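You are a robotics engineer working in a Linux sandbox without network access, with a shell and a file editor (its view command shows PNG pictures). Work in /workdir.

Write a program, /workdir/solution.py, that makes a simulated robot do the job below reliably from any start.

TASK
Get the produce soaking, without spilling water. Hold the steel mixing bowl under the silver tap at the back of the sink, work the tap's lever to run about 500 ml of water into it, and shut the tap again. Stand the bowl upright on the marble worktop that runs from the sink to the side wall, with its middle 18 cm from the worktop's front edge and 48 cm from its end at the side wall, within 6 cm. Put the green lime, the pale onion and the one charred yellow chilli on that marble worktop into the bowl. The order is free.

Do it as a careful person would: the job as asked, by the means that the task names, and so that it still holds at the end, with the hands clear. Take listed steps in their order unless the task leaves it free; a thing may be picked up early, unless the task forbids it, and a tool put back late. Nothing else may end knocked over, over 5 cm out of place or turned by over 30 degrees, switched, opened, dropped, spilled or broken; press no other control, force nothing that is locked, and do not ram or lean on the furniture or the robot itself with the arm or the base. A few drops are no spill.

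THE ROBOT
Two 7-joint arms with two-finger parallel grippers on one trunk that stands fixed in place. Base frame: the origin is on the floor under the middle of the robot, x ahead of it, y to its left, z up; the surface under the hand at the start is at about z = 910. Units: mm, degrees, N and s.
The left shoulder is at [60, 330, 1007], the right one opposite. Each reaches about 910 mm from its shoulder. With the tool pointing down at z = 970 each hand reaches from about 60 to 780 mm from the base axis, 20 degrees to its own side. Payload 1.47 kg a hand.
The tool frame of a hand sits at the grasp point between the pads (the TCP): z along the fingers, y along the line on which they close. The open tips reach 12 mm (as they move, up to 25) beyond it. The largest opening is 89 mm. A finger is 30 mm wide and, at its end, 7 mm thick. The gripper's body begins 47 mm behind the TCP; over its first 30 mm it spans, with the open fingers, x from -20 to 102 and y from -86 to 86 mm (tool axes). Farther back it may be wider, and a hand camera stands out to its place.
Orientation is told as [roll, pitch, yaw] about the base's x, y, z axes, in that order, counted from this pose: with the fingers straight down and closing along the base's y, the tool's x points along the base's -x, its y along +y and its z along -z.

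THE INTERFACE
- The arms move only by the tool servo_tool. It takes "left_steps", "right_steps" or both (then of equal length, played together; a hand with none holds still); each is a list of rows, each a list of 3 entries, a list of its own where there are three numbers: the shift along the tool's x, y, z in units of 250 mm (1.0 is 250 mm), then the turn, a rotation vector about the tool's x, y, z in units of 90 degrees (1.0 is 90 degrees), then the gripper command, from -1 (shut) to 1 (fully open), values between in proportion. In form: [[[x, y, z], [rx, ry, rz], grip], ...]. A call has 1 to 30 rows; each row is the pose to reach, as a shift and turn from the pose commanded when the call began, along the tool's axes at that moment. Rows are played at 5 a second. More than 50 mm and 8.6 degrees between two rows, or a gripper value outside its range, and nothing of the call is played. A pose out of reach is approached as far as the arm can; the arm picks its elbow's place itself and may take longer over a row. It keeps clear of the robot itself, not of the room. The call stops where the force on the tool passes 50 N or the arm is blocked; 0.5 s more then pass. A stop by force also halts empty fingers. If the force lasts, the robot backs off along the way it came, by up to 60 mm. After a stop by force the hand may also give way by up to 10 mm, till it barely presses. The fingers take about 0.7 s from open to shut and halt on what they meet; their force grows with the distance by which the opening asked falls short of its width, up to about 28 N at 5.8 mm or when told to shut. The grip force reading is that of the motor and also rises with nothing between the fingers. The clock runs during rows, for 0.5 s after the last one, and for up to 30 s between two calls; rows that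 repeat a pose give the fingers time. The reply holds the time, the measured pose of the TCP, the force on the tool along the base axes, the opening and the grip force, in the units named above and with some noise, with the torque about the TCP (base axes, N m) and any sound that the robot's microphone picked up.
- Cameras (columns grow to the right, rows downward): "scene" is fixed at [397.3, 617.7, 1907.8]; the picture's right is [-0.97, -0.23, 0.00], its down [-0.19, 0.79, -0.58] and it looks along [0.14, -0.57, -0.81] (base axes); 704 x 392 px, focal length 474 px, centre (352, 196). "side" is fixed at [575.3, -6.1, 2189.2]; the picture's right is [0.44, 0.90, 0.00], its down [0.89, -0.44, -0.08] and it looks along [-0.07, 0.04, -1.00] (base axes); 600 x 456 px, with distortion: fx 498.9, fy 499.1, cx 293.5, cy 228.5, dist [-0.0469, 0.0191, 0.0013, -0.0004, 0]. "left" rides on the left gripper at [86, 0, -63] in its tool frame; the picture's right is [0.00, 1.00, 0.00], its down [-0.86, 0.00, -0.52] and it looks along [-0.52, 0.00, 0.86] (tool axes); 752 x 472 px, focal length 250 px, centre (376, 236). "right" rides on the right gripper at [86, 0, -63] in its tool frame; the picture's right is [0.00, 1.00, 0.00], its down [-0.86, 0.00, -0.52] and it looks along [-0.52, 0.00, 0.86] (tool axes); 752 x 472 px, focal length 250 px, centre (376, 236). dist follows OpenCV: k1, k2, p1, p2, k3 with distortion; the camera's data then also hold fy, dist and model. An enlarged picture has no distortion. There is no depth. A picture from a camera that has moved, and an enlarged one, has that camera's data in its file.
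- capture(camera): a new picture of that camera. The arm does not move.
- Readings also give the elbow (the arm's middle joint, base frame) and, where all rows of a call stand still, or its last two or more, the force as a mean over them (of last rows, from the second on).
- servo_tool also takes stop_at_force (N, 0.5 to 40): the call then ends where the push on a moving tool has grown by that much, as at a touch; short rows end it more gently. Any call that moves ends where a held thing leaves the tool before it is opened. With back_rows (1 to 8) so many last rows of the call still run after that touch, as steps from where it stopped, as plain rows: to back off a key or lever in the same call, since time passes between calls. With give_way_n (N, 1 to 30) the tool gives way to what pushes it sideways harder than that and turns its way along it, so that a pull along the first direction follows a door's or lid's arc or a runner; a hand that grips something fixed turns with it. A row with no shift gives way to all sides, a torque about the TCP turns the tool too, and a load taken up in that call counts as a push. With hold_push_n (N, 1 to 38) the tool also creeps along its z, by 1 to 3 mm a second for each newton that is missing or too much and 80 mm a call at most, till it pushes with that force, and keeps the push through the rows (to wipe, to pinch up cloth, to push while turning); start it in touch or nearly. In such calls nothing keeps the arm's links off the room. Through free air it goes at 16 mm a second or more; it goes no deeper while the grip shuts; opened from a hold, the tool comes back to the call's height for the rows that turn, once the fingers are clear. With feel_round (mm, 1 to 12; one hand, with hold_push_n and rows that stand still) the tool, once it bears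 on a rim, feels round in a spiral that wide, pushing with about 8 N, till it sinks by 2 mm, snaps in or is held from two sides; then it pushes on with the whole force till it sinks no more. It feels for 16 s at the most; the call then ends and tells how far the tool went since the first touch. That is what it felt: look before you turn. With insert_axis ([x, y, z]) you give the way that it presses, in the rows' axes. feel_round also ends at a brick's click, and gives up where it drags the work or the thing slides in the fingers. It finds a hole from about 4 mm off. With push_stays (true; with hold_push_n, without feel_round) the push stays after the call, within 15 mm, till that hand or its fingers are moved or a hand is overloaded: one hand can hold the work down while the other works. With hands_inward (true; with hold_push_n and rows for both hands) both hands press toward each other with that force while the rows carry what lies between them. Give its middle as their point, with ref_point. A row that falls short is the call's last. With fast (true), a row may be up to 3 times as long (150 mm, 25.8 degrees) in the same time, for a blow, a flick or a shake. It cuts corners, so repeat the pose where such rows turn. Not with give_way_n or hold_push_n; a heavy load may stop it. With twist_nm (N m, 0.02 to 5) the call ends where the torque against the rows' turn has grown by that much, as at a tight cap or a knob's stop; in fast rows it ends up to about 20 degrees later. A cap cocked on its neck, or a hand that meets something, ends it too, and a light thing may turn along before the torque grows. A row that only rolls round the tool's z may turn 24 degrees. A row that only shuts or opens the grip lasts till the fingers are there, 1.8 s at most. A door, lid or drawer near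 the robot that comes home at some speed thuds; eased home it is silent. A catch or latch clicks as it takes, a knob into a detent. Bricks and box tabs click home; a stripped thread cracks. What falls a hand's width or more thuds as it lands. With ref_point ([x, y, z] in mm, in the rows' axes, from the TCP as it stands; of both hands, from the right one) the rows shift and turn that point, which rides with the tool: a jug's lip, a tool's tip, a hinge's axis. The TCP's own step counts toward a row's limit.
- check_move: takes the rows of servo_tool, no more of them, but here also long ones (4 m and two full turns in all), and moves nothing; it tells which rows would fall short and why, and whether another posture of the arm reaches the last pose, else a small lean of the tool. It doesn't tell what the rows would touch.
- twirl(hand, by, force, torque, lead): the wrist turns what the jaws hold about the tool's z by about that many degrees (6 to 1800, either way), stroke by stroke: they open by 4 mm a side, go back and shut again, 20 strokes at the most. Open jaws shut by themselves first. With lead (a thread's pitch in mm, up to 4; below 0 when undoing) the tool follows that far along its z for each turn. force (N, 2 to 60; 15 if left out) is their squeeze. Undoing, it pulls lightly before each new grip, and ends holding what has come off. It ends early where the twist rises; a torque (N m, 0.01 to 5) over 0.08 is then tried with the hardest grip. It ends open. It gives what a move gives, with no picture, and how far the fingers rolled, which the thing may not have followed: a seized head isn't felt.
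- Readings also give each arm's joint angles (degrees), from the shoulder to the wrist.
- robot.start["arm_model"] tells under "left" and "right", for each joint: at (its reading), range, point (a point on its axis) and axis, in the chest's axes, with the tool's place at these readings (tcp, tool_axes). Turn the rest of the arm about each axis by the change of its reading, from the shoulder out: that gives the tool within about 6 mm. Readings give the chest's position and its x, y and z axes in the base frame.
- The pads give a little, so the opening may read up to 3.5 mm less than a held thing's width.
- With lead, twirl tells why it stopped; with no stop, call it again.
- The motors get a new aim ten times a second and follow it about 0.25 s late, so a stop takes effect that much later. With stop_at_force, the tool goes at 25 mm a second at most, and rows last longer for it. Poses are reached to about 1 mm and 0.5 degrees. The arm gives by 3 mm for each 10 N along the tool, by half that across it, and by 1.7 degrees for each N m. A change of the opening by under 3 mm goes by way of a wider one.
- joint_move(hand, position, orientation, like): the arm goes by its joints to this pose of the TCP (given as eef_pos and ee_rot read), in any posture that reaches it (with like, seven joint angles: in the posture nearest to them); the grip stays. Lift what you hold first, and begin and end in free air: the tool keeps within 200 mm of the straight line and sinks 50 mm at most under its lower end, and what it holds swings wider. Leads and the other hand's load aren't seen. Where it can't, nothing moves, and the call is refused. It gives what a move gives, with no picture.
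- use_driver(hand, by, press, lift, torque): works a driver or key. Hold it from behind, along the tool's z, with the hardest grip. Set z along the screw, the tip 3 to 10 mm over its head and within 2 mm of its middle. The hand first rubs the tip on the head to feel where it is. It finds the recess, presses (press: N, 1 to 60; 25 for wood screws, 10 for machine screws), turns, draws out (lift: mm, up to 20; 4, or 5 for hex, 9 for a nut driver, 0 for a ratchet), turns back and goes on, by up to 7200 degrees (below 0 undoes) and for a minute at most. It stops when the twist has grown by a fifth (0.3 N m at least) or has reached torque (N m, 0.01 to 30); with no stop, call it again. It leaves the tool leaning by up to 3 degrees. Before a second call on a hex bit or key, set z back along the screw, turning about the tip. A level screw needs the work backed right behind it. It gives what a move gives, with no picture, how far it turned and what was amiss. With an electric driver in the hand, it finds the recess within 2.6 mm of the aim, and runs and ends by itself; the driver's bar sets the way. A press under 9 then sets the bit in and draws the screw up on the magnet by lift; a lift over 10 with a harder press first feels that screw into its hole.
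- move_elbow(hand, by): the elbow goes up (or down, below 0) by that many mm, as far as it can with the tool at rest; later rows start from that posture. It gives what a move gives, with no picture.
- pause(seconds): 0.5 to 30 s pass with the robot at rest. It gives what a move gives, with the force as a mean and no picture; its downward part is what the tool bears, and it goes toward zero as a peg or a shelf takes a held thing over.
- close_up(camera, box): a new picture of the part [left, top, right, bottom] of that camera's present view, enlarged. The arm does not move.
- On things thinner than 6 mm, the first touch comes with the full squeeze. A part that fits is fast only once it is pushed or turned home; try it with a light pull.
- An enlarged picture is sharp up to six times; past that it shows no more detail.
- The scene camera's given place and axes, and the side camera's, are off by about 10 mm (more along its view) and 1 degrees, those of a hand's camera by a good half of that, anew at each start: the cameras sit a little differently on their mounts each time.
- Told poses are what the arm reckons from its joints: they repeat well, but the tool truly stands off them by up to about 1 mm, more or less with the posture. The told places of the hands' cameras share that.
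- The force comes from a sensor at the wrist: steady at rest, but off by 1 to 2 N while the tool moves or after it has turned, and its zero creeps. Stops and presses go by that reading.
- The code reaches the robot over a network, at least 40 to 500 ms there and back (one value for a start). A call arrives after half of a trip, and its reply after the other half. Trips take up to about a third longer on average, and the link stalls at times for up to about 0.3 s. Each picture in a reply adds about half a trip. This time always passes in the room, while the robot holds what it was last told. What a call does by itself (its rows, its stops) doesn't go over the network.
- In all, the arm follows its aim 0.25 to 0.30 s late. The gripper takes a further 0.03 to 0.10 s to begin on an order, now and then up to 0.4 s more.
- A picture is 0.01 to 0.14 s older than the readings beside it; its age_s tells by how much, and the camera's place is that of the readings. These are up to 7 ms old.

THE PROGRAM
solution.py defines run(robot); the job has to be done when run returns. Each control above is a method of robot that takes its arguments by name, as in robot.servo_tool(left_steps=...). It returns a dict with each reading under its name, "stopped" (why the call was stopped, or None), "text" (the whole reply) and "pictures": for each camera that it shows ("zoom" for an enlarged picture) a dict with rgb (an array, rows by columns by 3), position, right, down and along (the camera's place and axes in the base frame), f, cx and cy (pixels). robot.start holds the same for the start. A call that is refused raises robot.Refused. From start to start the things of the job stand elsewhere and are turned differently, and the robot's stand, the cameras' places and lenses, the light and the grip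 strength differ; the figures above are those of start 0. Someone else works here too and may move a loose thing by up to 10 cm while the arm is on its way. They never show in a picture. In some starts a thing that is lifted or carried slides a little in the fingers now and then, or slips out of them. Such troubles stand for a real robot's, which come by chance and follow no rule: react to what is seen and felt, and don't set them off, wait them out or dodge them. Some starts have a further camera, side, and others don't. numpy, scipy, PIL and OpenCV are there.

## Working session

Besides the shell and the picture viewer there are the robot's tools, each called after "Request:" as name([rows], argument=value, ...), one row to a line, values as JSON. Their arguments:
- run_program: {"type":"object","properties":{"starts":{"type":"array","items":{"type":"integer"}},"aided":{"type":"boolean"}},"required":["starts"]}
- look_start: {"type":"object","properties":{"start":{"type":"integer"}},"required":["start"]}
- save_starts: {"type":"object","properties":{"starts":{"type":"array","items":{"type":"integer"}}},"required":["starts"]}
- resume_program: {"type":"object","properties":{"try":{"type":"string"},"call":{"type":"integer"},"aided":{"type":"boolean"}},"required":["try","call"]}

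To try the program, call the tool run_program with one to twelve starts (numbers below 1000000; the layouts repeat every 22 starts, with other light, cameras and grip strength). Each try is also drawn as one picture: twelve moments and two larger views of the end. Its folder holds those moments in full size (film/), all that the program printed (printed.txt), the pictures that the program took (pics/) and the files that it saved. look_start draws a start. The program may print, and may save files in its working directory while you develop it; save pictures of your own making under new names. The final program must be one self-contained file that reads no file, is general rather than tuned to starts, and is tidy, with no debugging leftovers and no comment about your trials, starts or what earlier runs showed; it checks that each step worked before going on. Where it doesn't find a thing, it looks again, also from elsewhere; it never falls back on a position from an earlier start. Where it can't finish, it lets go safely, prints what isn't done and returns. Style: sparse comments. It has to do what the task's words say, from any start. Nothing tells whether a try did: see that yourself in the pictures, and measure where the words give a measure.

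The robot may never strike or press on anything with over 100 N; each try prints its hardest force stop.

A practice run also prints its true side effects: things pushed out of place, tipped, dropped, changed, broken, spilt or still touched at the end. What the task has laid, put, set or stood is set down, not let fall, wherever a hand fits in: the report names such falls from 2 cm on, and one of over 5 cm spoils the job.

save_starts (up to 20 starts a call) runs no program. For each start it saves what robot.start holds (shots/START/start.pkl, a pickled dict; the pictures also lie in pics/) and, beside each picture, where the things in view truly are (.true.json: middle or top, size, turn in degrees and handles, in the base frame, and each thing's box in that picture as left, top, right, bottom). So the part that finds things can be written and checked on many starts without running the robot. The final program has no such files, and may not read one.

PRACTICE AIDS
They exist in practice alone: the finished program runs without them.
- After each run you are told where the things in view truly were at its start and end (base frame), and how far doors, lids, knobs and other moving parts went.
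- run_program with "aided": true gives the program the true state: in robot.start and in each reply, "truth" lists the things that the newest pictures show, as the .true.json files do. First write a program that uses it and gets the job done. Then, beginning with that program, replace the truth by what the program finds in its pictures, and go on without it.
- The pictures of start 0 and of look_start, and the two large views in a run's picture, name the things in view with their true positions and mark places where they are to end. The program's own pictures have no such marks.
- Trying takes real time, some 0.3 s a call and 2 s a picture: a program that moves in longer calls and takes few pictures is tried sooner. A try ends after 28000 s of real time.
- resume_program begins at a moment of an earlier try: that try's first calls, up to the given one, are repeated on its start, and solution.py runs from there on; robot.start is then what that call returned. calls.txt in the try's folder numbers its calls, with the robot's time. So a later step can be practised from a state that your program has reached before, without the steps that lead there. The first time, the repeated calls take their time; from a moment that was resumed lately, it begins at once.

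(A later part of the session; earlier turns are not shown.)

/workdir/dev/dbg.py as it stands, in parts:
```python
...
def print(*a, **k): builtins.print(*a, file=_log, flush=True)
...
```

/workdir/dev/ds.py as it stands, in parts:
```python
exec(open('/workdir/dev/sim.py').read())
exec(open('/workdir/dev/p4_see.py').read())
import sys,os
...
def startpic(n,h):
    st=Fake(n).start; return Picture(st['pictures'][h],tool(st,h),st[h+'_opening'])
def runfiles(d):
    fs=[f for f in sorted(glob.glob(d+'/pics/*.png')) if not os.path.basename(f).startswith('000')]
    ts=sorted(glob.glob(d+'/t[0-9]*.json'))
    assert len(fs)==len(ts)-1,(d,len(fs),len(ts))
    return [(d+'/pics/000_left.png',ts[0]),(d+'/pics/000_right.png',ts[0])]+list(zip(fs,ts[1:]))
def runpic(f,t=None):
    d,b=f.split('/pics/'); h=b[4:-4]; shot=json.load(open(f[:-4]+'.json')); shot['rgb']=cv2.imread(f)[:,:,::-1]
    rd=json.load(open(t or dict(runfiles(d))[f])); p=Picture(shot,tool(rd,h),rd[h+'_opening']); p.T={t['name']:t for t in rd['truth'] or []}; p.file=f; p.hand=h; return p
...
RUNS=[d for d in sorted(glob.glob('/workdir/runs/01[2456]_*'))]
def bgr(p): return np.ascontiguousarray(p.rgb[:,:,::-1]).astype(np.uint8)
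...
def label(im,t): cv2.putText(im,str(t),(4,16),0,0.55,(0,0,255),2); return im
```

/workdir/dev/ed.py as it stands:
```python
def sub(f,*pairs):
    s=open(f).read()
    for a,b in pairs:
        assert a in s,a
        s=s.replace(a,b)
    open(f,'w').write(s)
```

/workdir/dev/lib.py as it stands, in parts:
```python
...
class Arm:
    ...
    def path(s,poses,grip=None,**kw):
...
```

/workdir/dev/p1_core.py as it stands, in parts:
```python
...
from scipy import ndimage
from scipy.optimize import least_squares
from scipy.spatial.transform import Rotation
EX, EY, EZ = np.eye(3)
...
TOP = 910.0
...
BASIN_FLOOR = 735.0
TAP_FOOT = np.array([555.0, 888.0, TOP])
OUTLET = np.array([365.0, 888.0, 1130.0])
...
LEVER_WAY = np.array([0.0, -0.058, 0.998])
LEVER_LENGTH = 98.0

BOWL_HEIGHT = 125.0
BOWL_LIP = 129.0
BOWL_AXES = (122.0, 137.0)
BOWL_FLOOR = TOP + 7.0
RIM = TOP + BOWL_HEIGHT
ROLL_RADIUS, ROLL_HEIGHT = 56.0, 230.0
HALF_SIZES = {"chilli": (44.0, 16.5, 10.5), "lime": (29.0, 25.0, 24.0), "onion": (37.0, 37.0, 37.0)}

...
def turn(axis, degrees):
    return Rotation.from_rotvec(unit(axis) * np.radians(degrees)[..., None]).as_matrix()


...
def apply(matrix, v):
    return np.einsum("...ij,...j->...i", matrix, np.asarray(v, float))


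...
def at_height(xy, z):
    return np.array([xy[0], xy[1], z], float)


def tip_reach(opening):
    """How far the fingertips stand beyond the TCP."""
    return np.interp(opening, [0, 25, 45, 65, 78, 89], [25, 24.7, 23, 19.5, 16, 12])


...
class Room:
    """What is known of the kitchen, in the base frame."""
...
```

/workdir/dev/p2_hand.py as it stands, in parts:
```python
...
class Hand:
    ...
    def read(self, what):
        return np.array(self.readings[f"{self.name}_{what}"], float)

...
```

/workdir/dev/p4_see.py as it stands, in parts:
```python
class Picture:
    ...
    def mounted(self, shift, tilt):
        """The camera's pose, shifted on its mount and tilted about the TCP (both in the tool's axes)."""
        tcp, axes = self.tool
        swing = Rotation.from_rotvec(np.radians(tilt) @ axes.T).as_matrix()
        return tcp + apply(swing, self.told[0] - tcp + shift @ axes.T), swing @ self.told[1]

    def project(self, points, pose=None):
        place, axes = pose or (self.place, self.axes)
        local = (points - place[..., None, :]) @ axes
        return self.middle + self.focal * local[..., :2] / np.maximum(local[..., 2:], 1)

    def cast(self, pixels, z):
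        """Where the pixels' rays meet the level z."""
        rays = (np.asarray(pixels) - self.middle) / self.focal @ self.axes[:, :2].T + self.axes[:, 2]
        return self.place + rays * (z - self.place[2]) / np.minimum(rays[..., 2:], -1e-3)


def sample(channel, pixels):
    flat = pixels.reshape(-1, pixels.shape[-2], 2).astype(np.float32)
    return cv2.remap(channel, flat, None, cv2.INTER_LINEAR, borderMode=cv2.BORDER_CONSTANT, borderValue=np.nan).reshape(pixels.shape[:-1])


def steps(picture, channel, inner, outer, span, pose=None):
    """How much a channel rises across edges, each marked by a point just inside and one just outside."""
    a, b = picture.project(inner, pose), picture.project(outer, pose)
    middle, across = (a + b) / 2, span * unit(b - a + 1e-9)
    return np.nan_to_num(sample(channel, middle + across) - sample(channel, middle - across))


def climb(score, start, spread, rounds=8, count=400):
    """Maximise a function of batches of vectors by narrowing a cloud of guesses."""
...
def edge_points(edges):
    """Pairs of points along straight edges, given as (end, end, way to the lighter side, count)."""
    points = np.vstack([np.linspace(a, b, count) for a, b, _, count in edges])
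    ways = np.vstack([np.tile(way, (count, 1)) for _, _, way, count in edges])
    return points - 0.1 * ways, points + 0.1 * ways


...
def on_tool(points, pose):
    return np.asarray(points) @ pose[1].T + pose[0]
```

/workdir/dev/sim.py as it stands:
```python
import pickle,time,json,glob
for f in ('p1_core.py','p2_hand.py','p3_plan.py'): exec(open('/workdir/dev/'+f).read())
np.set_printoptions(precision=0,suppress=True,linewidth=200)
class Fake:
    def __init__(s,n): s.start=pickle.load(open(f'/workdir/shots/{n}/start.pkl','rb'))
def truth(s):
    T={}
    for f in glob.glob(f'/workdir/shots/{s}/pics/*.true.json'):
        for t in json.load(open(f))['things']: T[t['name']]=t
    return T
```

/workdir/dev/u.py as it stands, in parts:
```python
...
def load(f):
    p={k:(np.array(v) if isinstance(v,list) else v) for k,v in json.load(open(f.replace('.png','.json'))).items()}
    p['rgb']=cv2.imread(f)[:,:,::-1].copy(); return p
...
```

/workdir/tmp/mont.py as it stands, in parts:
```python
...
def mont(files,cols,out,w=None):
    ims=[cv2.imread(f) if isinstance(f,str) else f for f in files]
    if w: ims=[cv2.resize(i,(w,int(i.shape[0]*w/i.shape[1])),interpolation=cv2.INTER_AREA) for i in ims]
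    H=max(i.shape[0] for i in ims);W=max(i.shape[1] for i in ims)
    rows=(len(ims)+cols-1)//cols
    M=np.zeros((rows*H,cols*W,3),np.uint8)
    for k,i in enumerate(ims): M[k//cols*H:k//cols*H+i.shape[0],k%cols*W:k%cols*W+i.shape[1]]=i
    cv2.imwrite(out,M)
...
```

View /workdir/tmp/m.png

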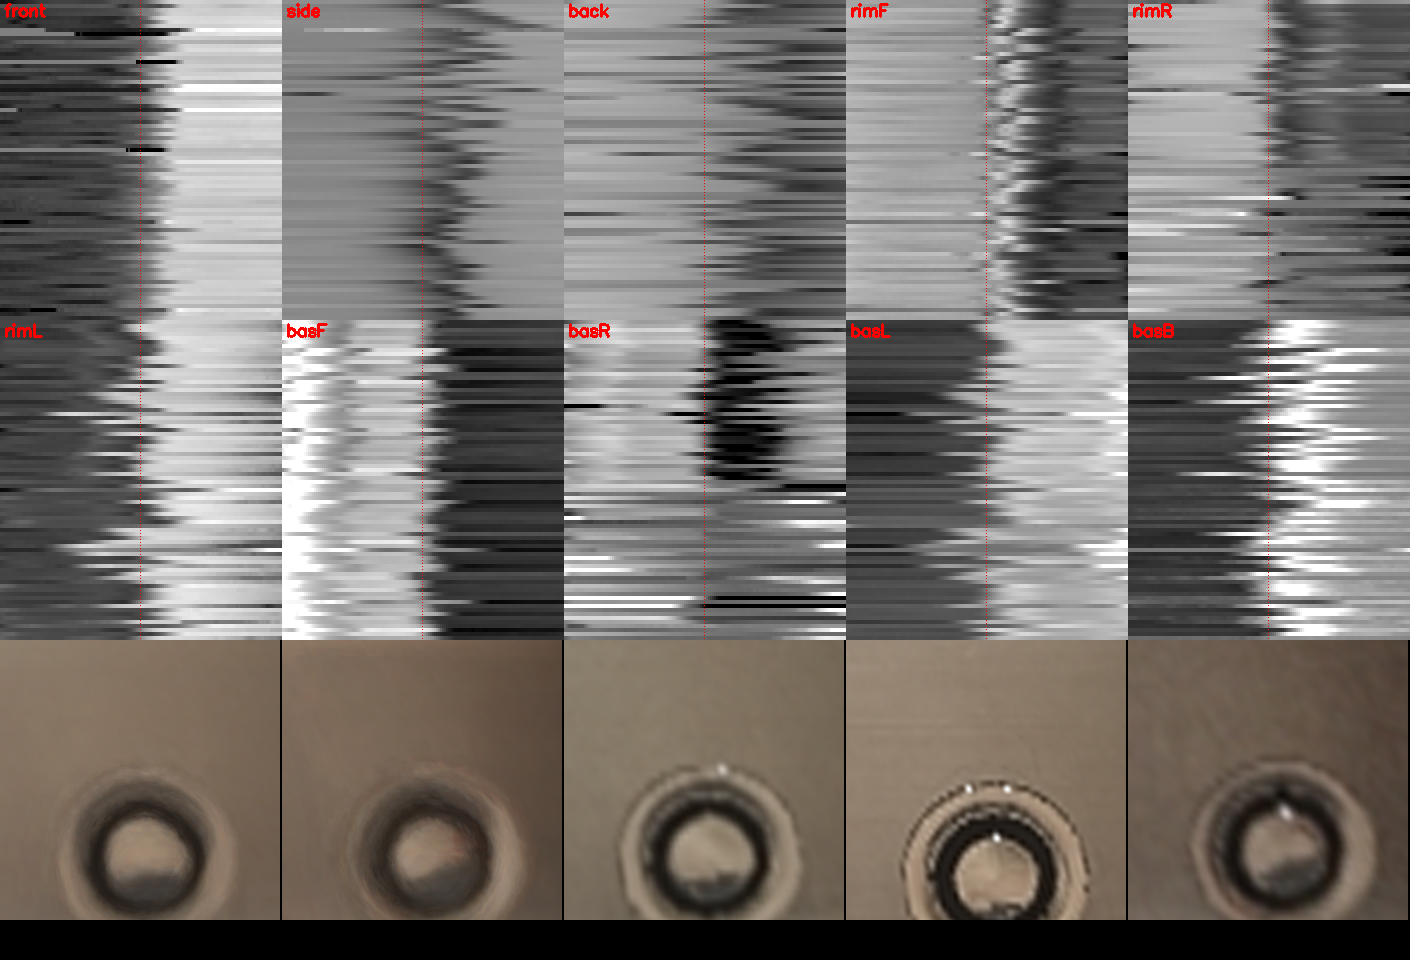

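```bash
cd /workdir && python3 - <<'E'
import pickle,numpy as np
SH=pickle.load(open('tmp/shifts.pkl','rb')); v=np.array(list(SH.values())); print(v.mean(0),v.std(0))
E
cat >> dev/p4_see.py <<'E'


def ring(count):
    return apply(turn(EZ, np.arange(count) * 360 / count), EX)


def find_corner(pictures):
    """The worktop's corner, each camera's tilt on its mount and how well the sink unit's edges fit."""
    edges = edge_points([(at_height(a, TOP), at_height(b, TOP), way, 30) for a, b, way in UNIT_EDGES])
    drain = [DRAIN + ring(20) * (radius + 0.1 * way * side) for side in (-1, 1) for radius, way in ((21, -1), (33, 1))]
    edges = np.concatenate([edges, np.reshape(drain, (2, -1, 3))], 1)

    def fit(guesses, span):
        placed = edges[:, None] + (guesses[:, :2] @ np.eye(2, 3))[:, None]
        tilts = guesses[:, 2:].reshape(len(guesses), -1, 3).swapaxes(0, 1)
        fits = [np.tanh(4 * steps(picture, picture.light, *placed, span, picture.mounted(picture.shift, tilt))).mean(1)
                for picture, tilt in zip(pictures, tilts)]
        return np.mean(fits, 0) - 0.002 * (guesses[:, 2:] ** 2).sum(1)

    grid = np.pad(np.mgrid[100:520:12.0, -850:-300:12.0].reshape(2, -1).T, ((0, 0), (0, 3 * len(pictures))))
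    best = grid[np.argmax(fit(grid, 5))]
    for span, mm, degrees in ((4, 6, 0.6), (1.5, 2, 0.25)):
        best, quality = climb(lambda guesses: fit(guesses, span), best, [mm, mm] + [degrees] * 3 * len(pictures), 12)
    return best[:2], best[2:].reshape(-1, 3), quality
E
python3 - <<'E'
exec(open('/workdir/dev/ed.py').read())
sub('/workdir/dev/p1_core.py',("TAP_FOOT =","""DRAIN = np.array([353.0, 890.0, BASIN_FLOOR])
TAP_FOOT ="""),("LEVER_LENGTH = 98.0\n","""LEVER_LENGTH = 98.0
# Edges that show in the pictures: end, end, way to the lighter side.
UNIT_EDGES = [
    ((4, 30), (4, 600), EX), ((4, 600), (4, 1150), EX), ((20, 10), (450, 10), EY), ((622, 150), (622, 600), -EX),
    ((103, 650), (103, 1130), -EX), ((130, 618), (580, 618), -EY), ((130, 1159), (580, 1159), EY),
    ((133, 700), (133, 1070), -EX), ((170, 657), (460, 657), -EY), ((170, 1117), (460, 1117), EY),
    ((499, 700), (499, 1070), EX),
]
"""))
E
cat > tmp/a.py <<'E'
exec(open('/workdir/dev/ds.py').read())
SH=pickle.load(open('tmp/shifts.pkl','rb'))
R={};er=[]
for n in range(40):
    P=[startpic(n,h) for h in ('left','right')]
    for p,h in zip(P,('left','right')): p.shift=SH[n,h]
    t=time.time(); c,tl,q=find_corner(P); e=c-(np.array(truth(n)['sink unit worktop']['top'][:2])-[315,300]); er.append([*e,*tl.ravel()])
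    print(n,e,tl.ravel(),round(q,2),round(time.time()-t,1)); R[n]=(c,tl)
np.set_printoptions(precision=2);print(np.mean(er,0),np.std(er,0))
pickle.dump(R,open('tmp/corners.pkl','wb'))
E
python3 tmp/a.py
```

```text
[-0.07093446  0.07960178  1.15099371] [4.67575209 3.5697776  5.57292626]
0 [1.6 0.3] [ 0.1 -0.2 -0.1  0.4 -0.4 -0.5] 0.7 1.3
1 [ 2.7 -1. ] [-0.3  0.   0.4 -0.1 -0.1 -0. ] 0.76 1.2
2 [2.7 1. ] [-0.  -0.4 -0.2  0.3  0.3  0.4] 0.74 1.3
3 [2.6 0.1] [ 0.1 -0.3  0.1  0.3 -0.6 -0. ] 0.74 1.1
4 [ 0.9 -0.5] [ 0.3 -0.5 -0.1  0.2 -0.3  0.1] 0.74 1.2
5 [ 1.7 -0.7] [ 0.4 -0.2  0.1 -0.1  0.1 -0.5] 0.73 1.2
6 [2.1 0.7] [ 0.5 -0.8  0.1 -0.1  0.4  0.1] 0.71 1.3
7 [ 2.7 -1.1] [0.  0.8 0.3 0.1 0.1 0.2] 0.74 1.2
8 [ 3.  -0.7] [ 0.2  0.  -0.1 -0.1  0.1  0.4] 0.73 1.2
9 [ 1.7 -0.3] [-0.  -0.3  0.2  0.1  0.   0.5] 0.67 1.2
10 [ 2.5 -2. ] [ 0.1 -0.4  0.4  0.2 -0.   0.4] 0.69 1.2
11 [3.2 0.3] [ 0.4  0.2 -0.   0.4 -0.7 -0.2] 0.66 1.2
12 [ 1.9 -0.3] [-0.   0.1 -0.6 -0.3 -0.1 -0.3] 0.71 1.2
13 [ 2.2 -0.5] [ 0.2 -0.4  0.  -0.1 -0.5  0.4] 0.7 1.2
14 [2.6 0.1] [ 0.2 -1.1  0.2 -0.2 -0.   0.2] 0.74 1.2
15 [ 2.7 -1. ] [ 0.2  0.3  0.3 -0.1 -0.5 -0.1] 0.64 1.2
16 [2.1 0.6] [-0.3 -0.4 -0.4 -0.5 -0.4 -0.5] 0.72 1.2
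17 [2.2 0.2] [ 0.3 -0.  -0.1  0.2  1.2 -0. ] 0.68 0.9
18 [ 2.3 -0.8] [-0.3 -0.8 -0.6 -0.4 -0.3 -0.1] 0.68 1.0
19 [ 2.4 -0.2] [-0.7  0.2  0.  -0.1  0.1  0.1] 0.69 1.0
20 [1.6 1. ] [ 0.1 -0.9 -0.4  0.5 -0.7 -0.2] 0.7 1.1
21 [3.  1.3] [-0.1  0.  -0.3 -0.5 -0.1 -0.4] 0.67 0.9
22 [ 3.3 -2.4] [ 0.7 -0.7 -0.4 -0.   0.1 -0. ] 0.71 1.0
23 [ 0.2 -0.1] [-1.3  0.2 -0.4 -0.4  0.1  0.5] 0.78 1.0
24 [ 2.2 -1.4] [ 0.1 -0.3 -0.2 -0.3 -0.4  0.3] 0.7 1.1
25 [ 2.1 -0.5] [-0.4 -0.4 -0.3 -0.1 -0.1  0.2] 0.7 0.9
26 [1.1 0.3] [ 0.1 -0.1  0.2  0.3 -0.5  0.1] 0.65 0.9
27 [ 2.7 -0.9] [ 0.5  0.4 -0.  -0.1 -0.   0.6] 0.7 0.9
28 [2.3 0.1] [-0.6 -0.2  0.4  0.1 -0.3 -0. ] 0.75 1.0
29 [2.3 0.6] [-0.   0.4 -0.   0.  -0.2  0.3] 0.73 1.0
30 [ 2.3 -0.8] [ 0.4 -0.1 -0.4 -0.1  0.5 -0.5] 0.74 1.0
31 [2.2 0.1] [ 0.3 -0.4 -0.2 -0.1 -0.7 -0.4] 0.71 0.9
32 [2.3 0.1] [-0.1  0.1  0.5 -0.2  0.4  0.4] 0.66 0.9
33 [ 2.1 -0.3] [-0.4 -0.6 -0.5  0.2 -0.2 -0.3] 0.69 0.9
34 [2.4 0.7] [-0.3  0.2  0.1  0.2 -0.4  0.3] 0.74 1.2
35 [ 2.2 -0.1] [ 0.1 -0.2  0.4 -0.2 -0.3 -0. ] 0.72 1.1
36 [ 2. -1.] [-0.1 -0.2  0.2  0.7 -0.7 -0.1] 0.66 1.1
37 [ 2.6 -0.5] [-0.1 -0.2 -0.1 -0.1  0.1 -0.1] 0.63 1.1
38 [2.7 0.5] [ 0.  -1.4 -0.2 -0.   0.1  0.4] 0.62 1.1
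39 [2.4 0.1] [ 0.  -0.3  0.4  0.1 -0.3 -0.2] 0.71 1.1
[ 2.24 -0.23  0.01 -0.22 -0.04  0.   -0.13  0.03] [0.59 0.77 0.36 0.43 0.3  0.26 0.38 0.32]
```

```bash
cd /workdir && python3 - <<'E'
exec(open('/workdir/dev/ed.py').read())
sub('/workdir/dev/p1_core.py',("((4, 30), (4, 600), EX), ((4, 600), (4, 1150), EX)","((6, 30), (6, 600), EX), ((6, 600), (6, 1150), EX)"),("((103, 650), (103, 1130)","((104, 650), (104, 1130)"),("((133, 700), (133, 1070)","((134, 700), (134, 1070)"),("((499, 700), (499, 1070)","((500, 700), (500, 1070)"))
E
python3 tmp/a.py | tail -1
cat >> dev/ds.py <<'E'
SH=pickle.load(open('/workdir/tmp/shifts.pkl','rb')); CO=pickle.load(open('/workdir/tmp/corners.pkl','rb'))
def pics(d,hands=('right',)):
    n=int(d.split('start')[1])
    for f,t in runfiles(d):
        if not f.endswith(tuple(h+'.png' for h in hands)): continue
        p=runpic(f,t); p.shift=SH[n,p.hand]; p.place,p.axes=p.mounted(p.shift,CO[n][1][int(p.hand=='right')]); p.room=Room(CO[n][0]); p.n=n; p.tag=f'{n}/{os.path.basename(f)[:3]}'
        yield p
E
cat > tmp/b.py <<'E'
exec(open('/workdir/dev/ds.py').read())
mont([label(bgr(p),p.tag) for p in pics('/workdir/runs/015_start3')][:32],4,'tmp/m.png',480)
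E
python3 tmp/b.py
```

```text
[ 0.23 -0.07  0.01 -0.15 -0.08 -0.01 -0.08  0.  ] [0.56 0.76 0.36 0.43 0.3  0.26 0.38 0.32]
```

View /workdir/tmp/m.png

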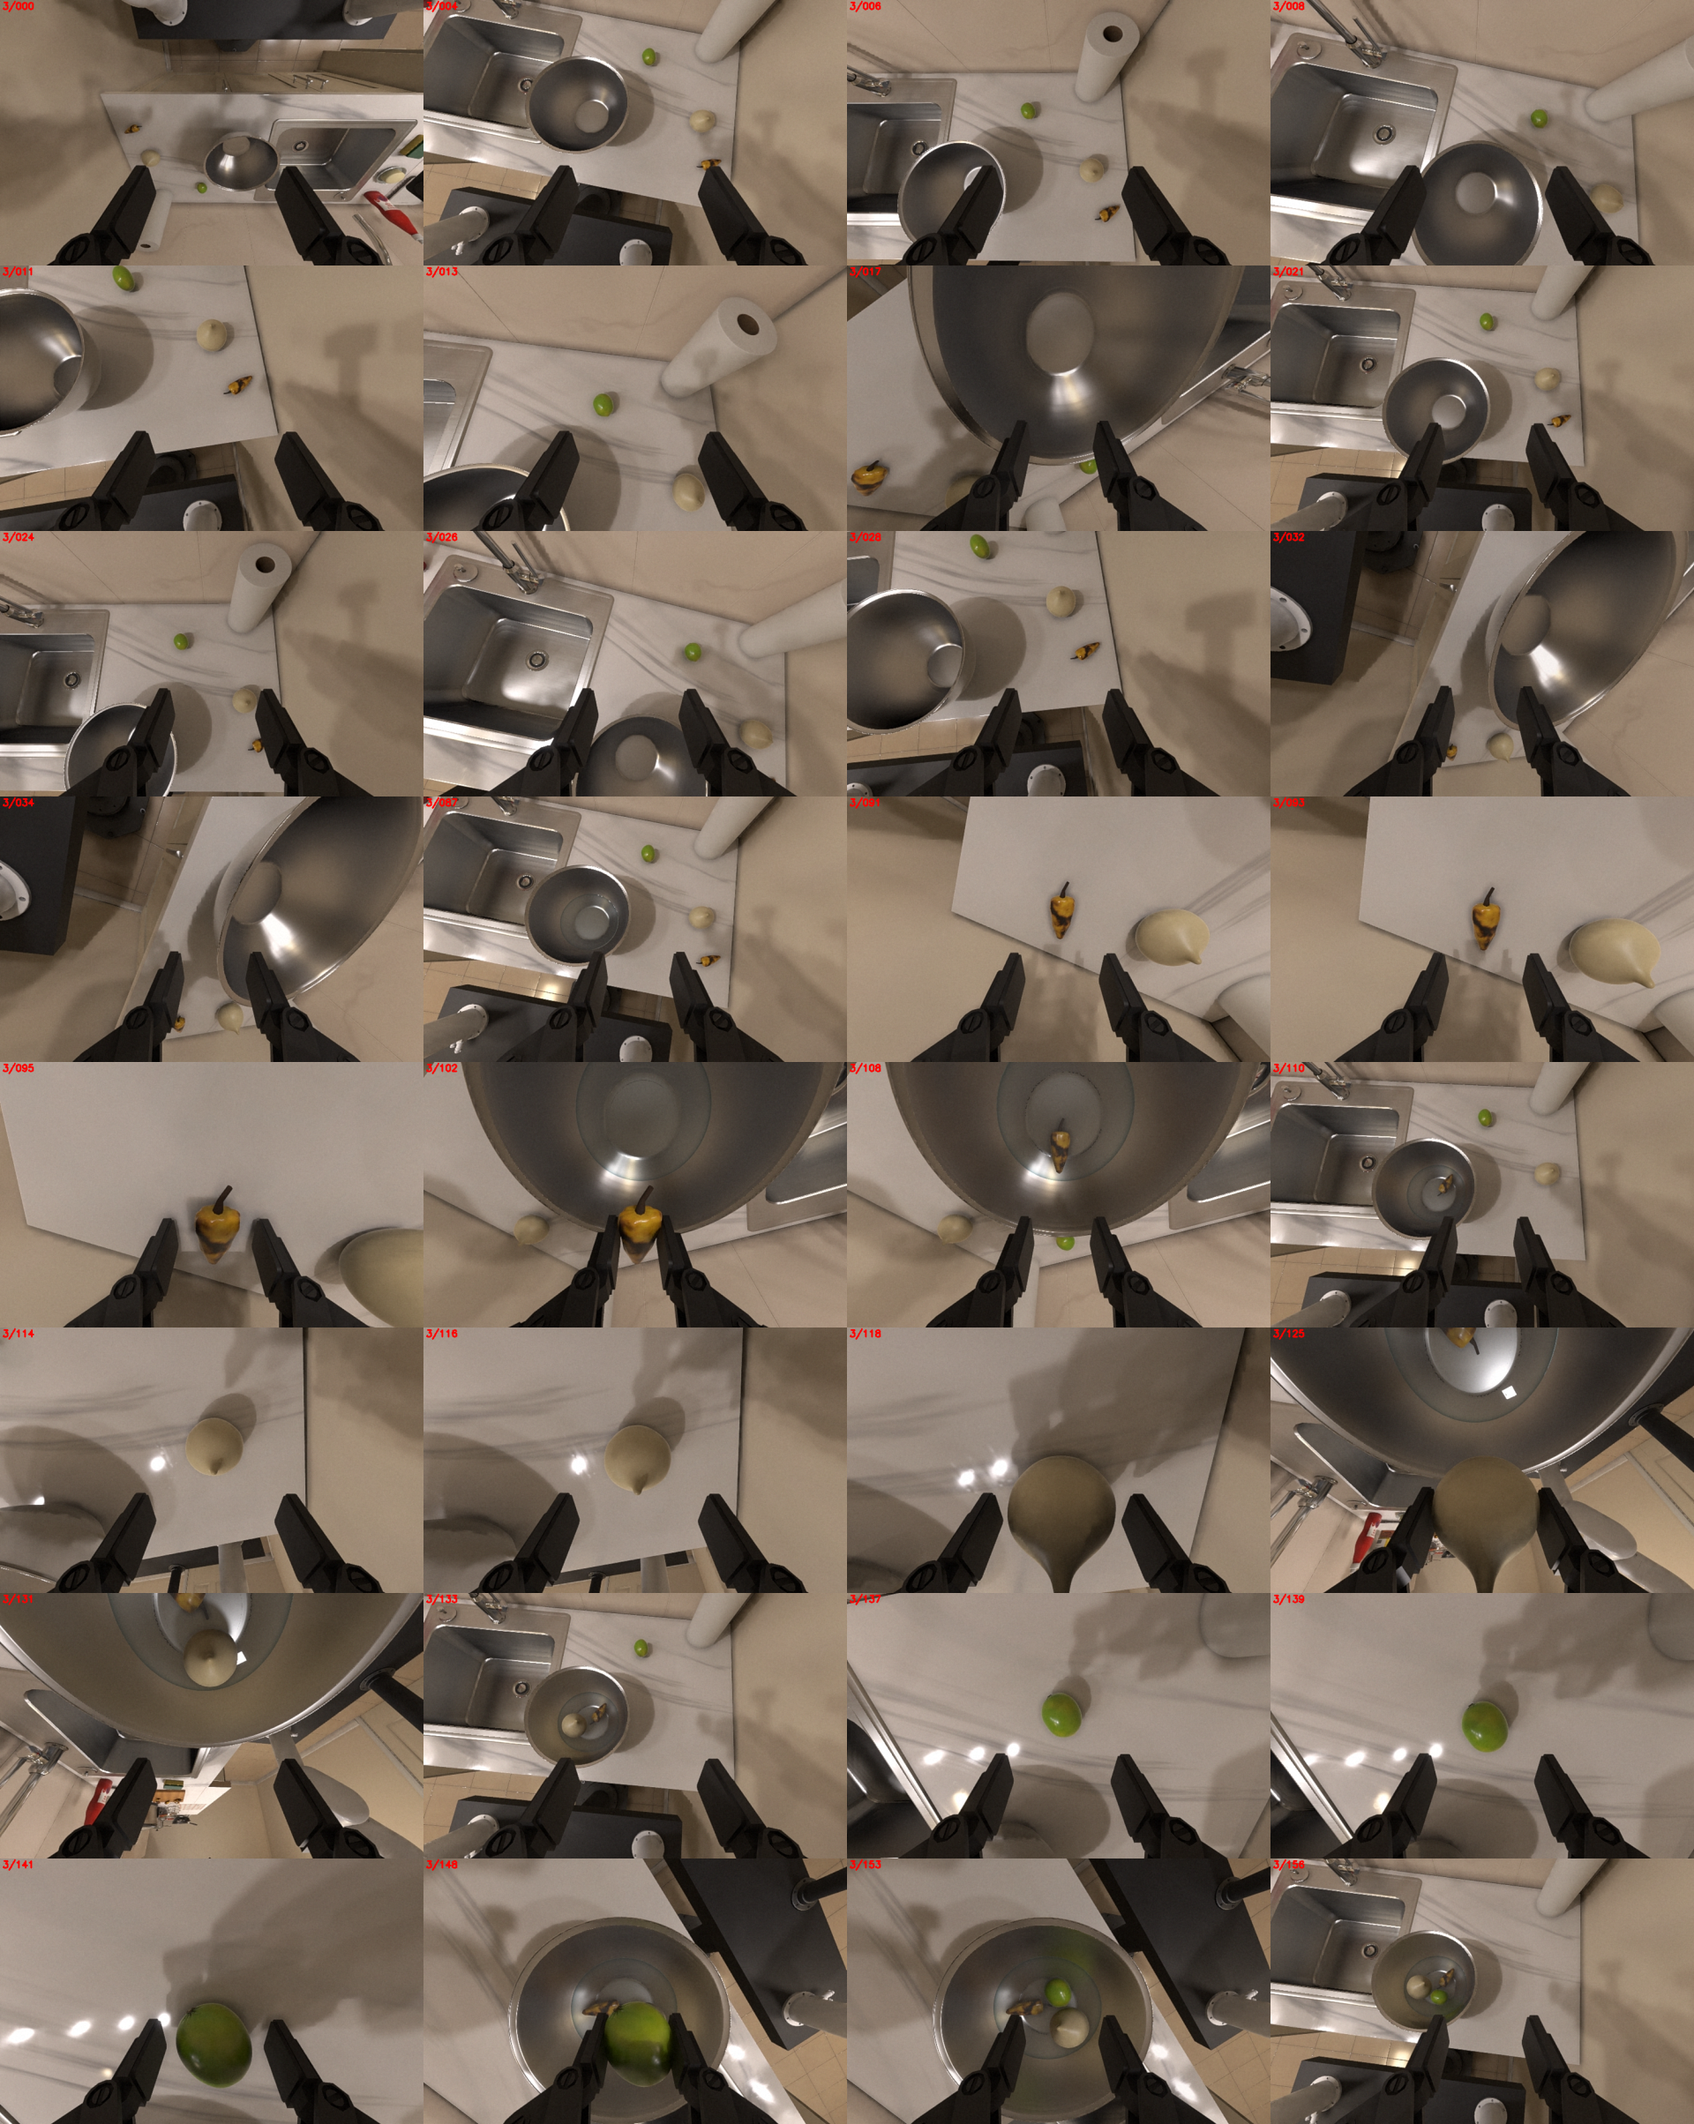

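```bash
cd /workdir && python3 - <<'E'
exec(open('/workdir/dev/ed.py').read())
sub('/workdir/dev/p4_see.py',('''        return self.place + rays * (z - self.place[2]) / np.minimum(rays[..., 2:], -1e-3)
''','''        return self.place + rays * (z - self.place[2]) / np.minimum(rays[..., 2:], -1e-3)

    def cover(self, *bodies):
        """The pixels that convex bodies hide."""
        mask = np.zeros(self.light.shape, np.uint8)
        for points in bodies:
            cv2.fillConvexPoly(mask, cv2.convexHull(self.project(points).clip(-1e4, 1e4).astype(np.int32)), 1)
        return mask > 0

    def gripper(self):
        half, tip = self.opening / 2, tip_reach(self.opening)
        finger = [(x, half + y, tip - back) for x in (-17, 17) for y, back in ((-1, -1), (9, -1), (-1, 50), (22, 45))]
        knuckle = [(x, y, z) for x in (-17, 22) for y, z in ((half, tip - 36), (half + 28, tip - 36), (10, -60), (95, -60))]
        palm = [(x, y, -44) for x in (-40, 24) for y in (-55, 55)]
        return self.cover(*[on_tool(np.multiply(part, (1, side, 1)), self.tool) for part in (finger, knuckle, palm) for side in (-1, 1)])
'''))
E
cat >> dev/p4_see.py <<'E'


def from_above(picture, channel, low, high, z):
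    """A channel as it falls on a level, one pixel to the mm; NaN where it isn't seen."""
    points = np.stack(np.meshgrid(np.arange(low[0], high[0]), np.arange(low[1], high[1]), [z], indexing="ij"), -1)[:, :, 0]
    return sample(np.where(picture.gripper(), np.nan, channel), picture.project(points))


def find_rings(view, radii):
    """For each pixel, how well circles round it lie on edges."""
    along_x, along_y = np.gradient(cv2.GaussianBlur(view, (5, 5), 1))
    seen = np.isfinite(along_x + along_y)
    slope = np.nan_to_num(along_x + 1j * along_y) * seen
    edges = slope ** 2 / (np.abs(slope) ** 2 + 0.02 ** 2)
    reach = int(max(radii)) + 3
    offsets = np.mgrid[-reach:reach + 1, -reach:reach + 1].T @ [1j, 1]
    weights = sum(np.maximum(1 - np.abs(np.abs(offsets) - radius), 0) for radius in radii)
    weights /= weights.sum()
    match = fftconvolve(edges, weights * np.exp(-2j * np.angle(offsets)), "same").real
    return match / np.sqrt(np.maximum(fftconvolve(seen, weights, "same"), 0.3))


def find_bowl(picture, room):
    low = room.corner[:2] + [-110, -10]
    fit = find_rings(from_above(picture, picture.light, low, low + [740, 790], RIM), (BOWL_AXES[0], BOWL_LIP))
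    return low + np.unravel_index(np.argmax(fit), fit.shape), fit
E
sed -i 's/^from scipy.optimize import least_squares/from scipy.signal import fftconvolve/' dev/p1_core.py
cat > tmp/b.py <<'E'
exec(open('/workdir/dev/ds.py').read())
ims=[];prof=[]
for d in RUNS[::3]:
  for p in pics(d):
    b=p.T.get('steel mixing bowl')
    if len(ims)<8 and p.tag in('0/000','0/004') or (len(ims)<9 and np.random.rand()<.05):
        im=bgr(p); im[p.gripper()]=im[p.gripper()]*.7+(0,0,70); ims.append(im)
    if not b: continue
    r=np.arange(110,140,.5); pts=ring(180)[None]*r[:,None,None]+[*b['centre'][:2],RIM]
    v=sample(np.where(p.gripper(),np.nan,p.light),p.project(pts)); g=np.abs(np.gradient(v,axis=0))*2
    if np.isfinite(g).mean()>.25: prof.append([p.place[2]>1300,*np.nanmean(g**2/(g**2+.02**2),1)])
prof=np.array(prof); np.set_printoptions(precision=2)
for k in (0,1): print(list(zip(r.tolist(),prof[prof[:,0]==k,1:].mean(0).round(2).tolist()))[8:-10])
mont(ims,3,'tmp/m.png',560)
E
python3 tmp/b.py
```

```text
[(114.0, 0.41999998688697815), (114.5, 0.44999998807907104), (115.0, 0.47999998927116394), (115.5, 0.5099999904632568), (116.0, 0.5400000214576721), (116.5, 0.5699999928474426), (117.0, 0.5799999833106995), (117.5, 0.5799999833106995), (118.0, 0.5600000023841858), (118.5, 0.5099999904632568), (119.0, 0.47999998927116394), (119.5, 0.4399999976158142), (120.0, 0.4300000071525574), (120.5, 0.44999998807907104), (121.0, 0.46000000834465027), (121.5, 0.4699999988079071), (122.0, 0.49000000953674316), (122.5, 0.5), (123.0, 0.5299999713897705), (123.5, 0.550000011920929), (124.0, 0.5899999737739563), (124.5, 0.6299999952316284), (125.0, 0.6499999761581421), (125.5, 0.6600000262260437), (126.0, 0.6899999976158142), (126.5, 0.699999988079071), (127.0, 0.7200000286102295), (127.5, 0.7300000190734863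), (128.0, 0.7200000286102295), (128.5, 0.6899999976158142), (129.0, 0.6399999856948853), (129.5, 0.5699999928474426), (130.0, 0.5), (130.5, 0.4399999976158142), (131.0, 0.3799999952316284), (131.5, 0.3400000035762787), (132.0, 0.3199999928474426), (132.5, 0.28999999165534973), (133.0, 0.2800000011920929), (133.5, 0.27000001072883606), (134.0, 0.27000001072883606), (134.5, 0.25999999046325684)]
[(114.0, 0.3400000035762787), (114.5, 0.36000001430511475), (115.0, 0.38999998569488525), (115.5, 0.41999998688697815), (116.0, 0.44999998807907104), (116.5, 0.47999998927116394), (117.0, 0.5099999904632568), (117.5, 0.5299999713897705), (118.0, 0.550000011920929), (118.5, 0.5699999928474426), (119.0, 0.5899999737739563), (119.5, 0.6000000238418579), (120.0, 0.6100000143051147), (120.5, 0.6200000047683716), (121.0, 0.6299999952316284), (121.5, 0.6399999856948853), (122.0, 0.6499999761581421), (122.5, 0.6600000262260437), (123.0, 0.6600000262260437), (123.5, 0.6600000262260437), (124.0, 0.6600000262260437), (124.5, 0.6700000166893005), (125.0, 0.6700000166893005), (125.5, 0.6700000166893005), (126.0, 0.6700000166893005), (126.5, 0.6600000262260437), (127.0, 0.6700000166893005), (127.5, 0.6700000166893005), (128.0, 0.6700000166893005), (128.5, 0.6600000262260437), (129.0, 0.6499999761581421), (129.5, 0.6200000047683716), (130.0, 0.5899999737739563), (130.5, 0.5400000214576721), (131.0, 0.49000000953674316), (131.5, 0.4300000071525574), (132.0, 0.3700000047683716), (132.5, 0.3100000023841858), (133.0, 0.27000001072883606), (133.5, 0.23000000417232513), (134.0, 0.20999999344348907), (134.5, 0.20000000298023224)]
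```

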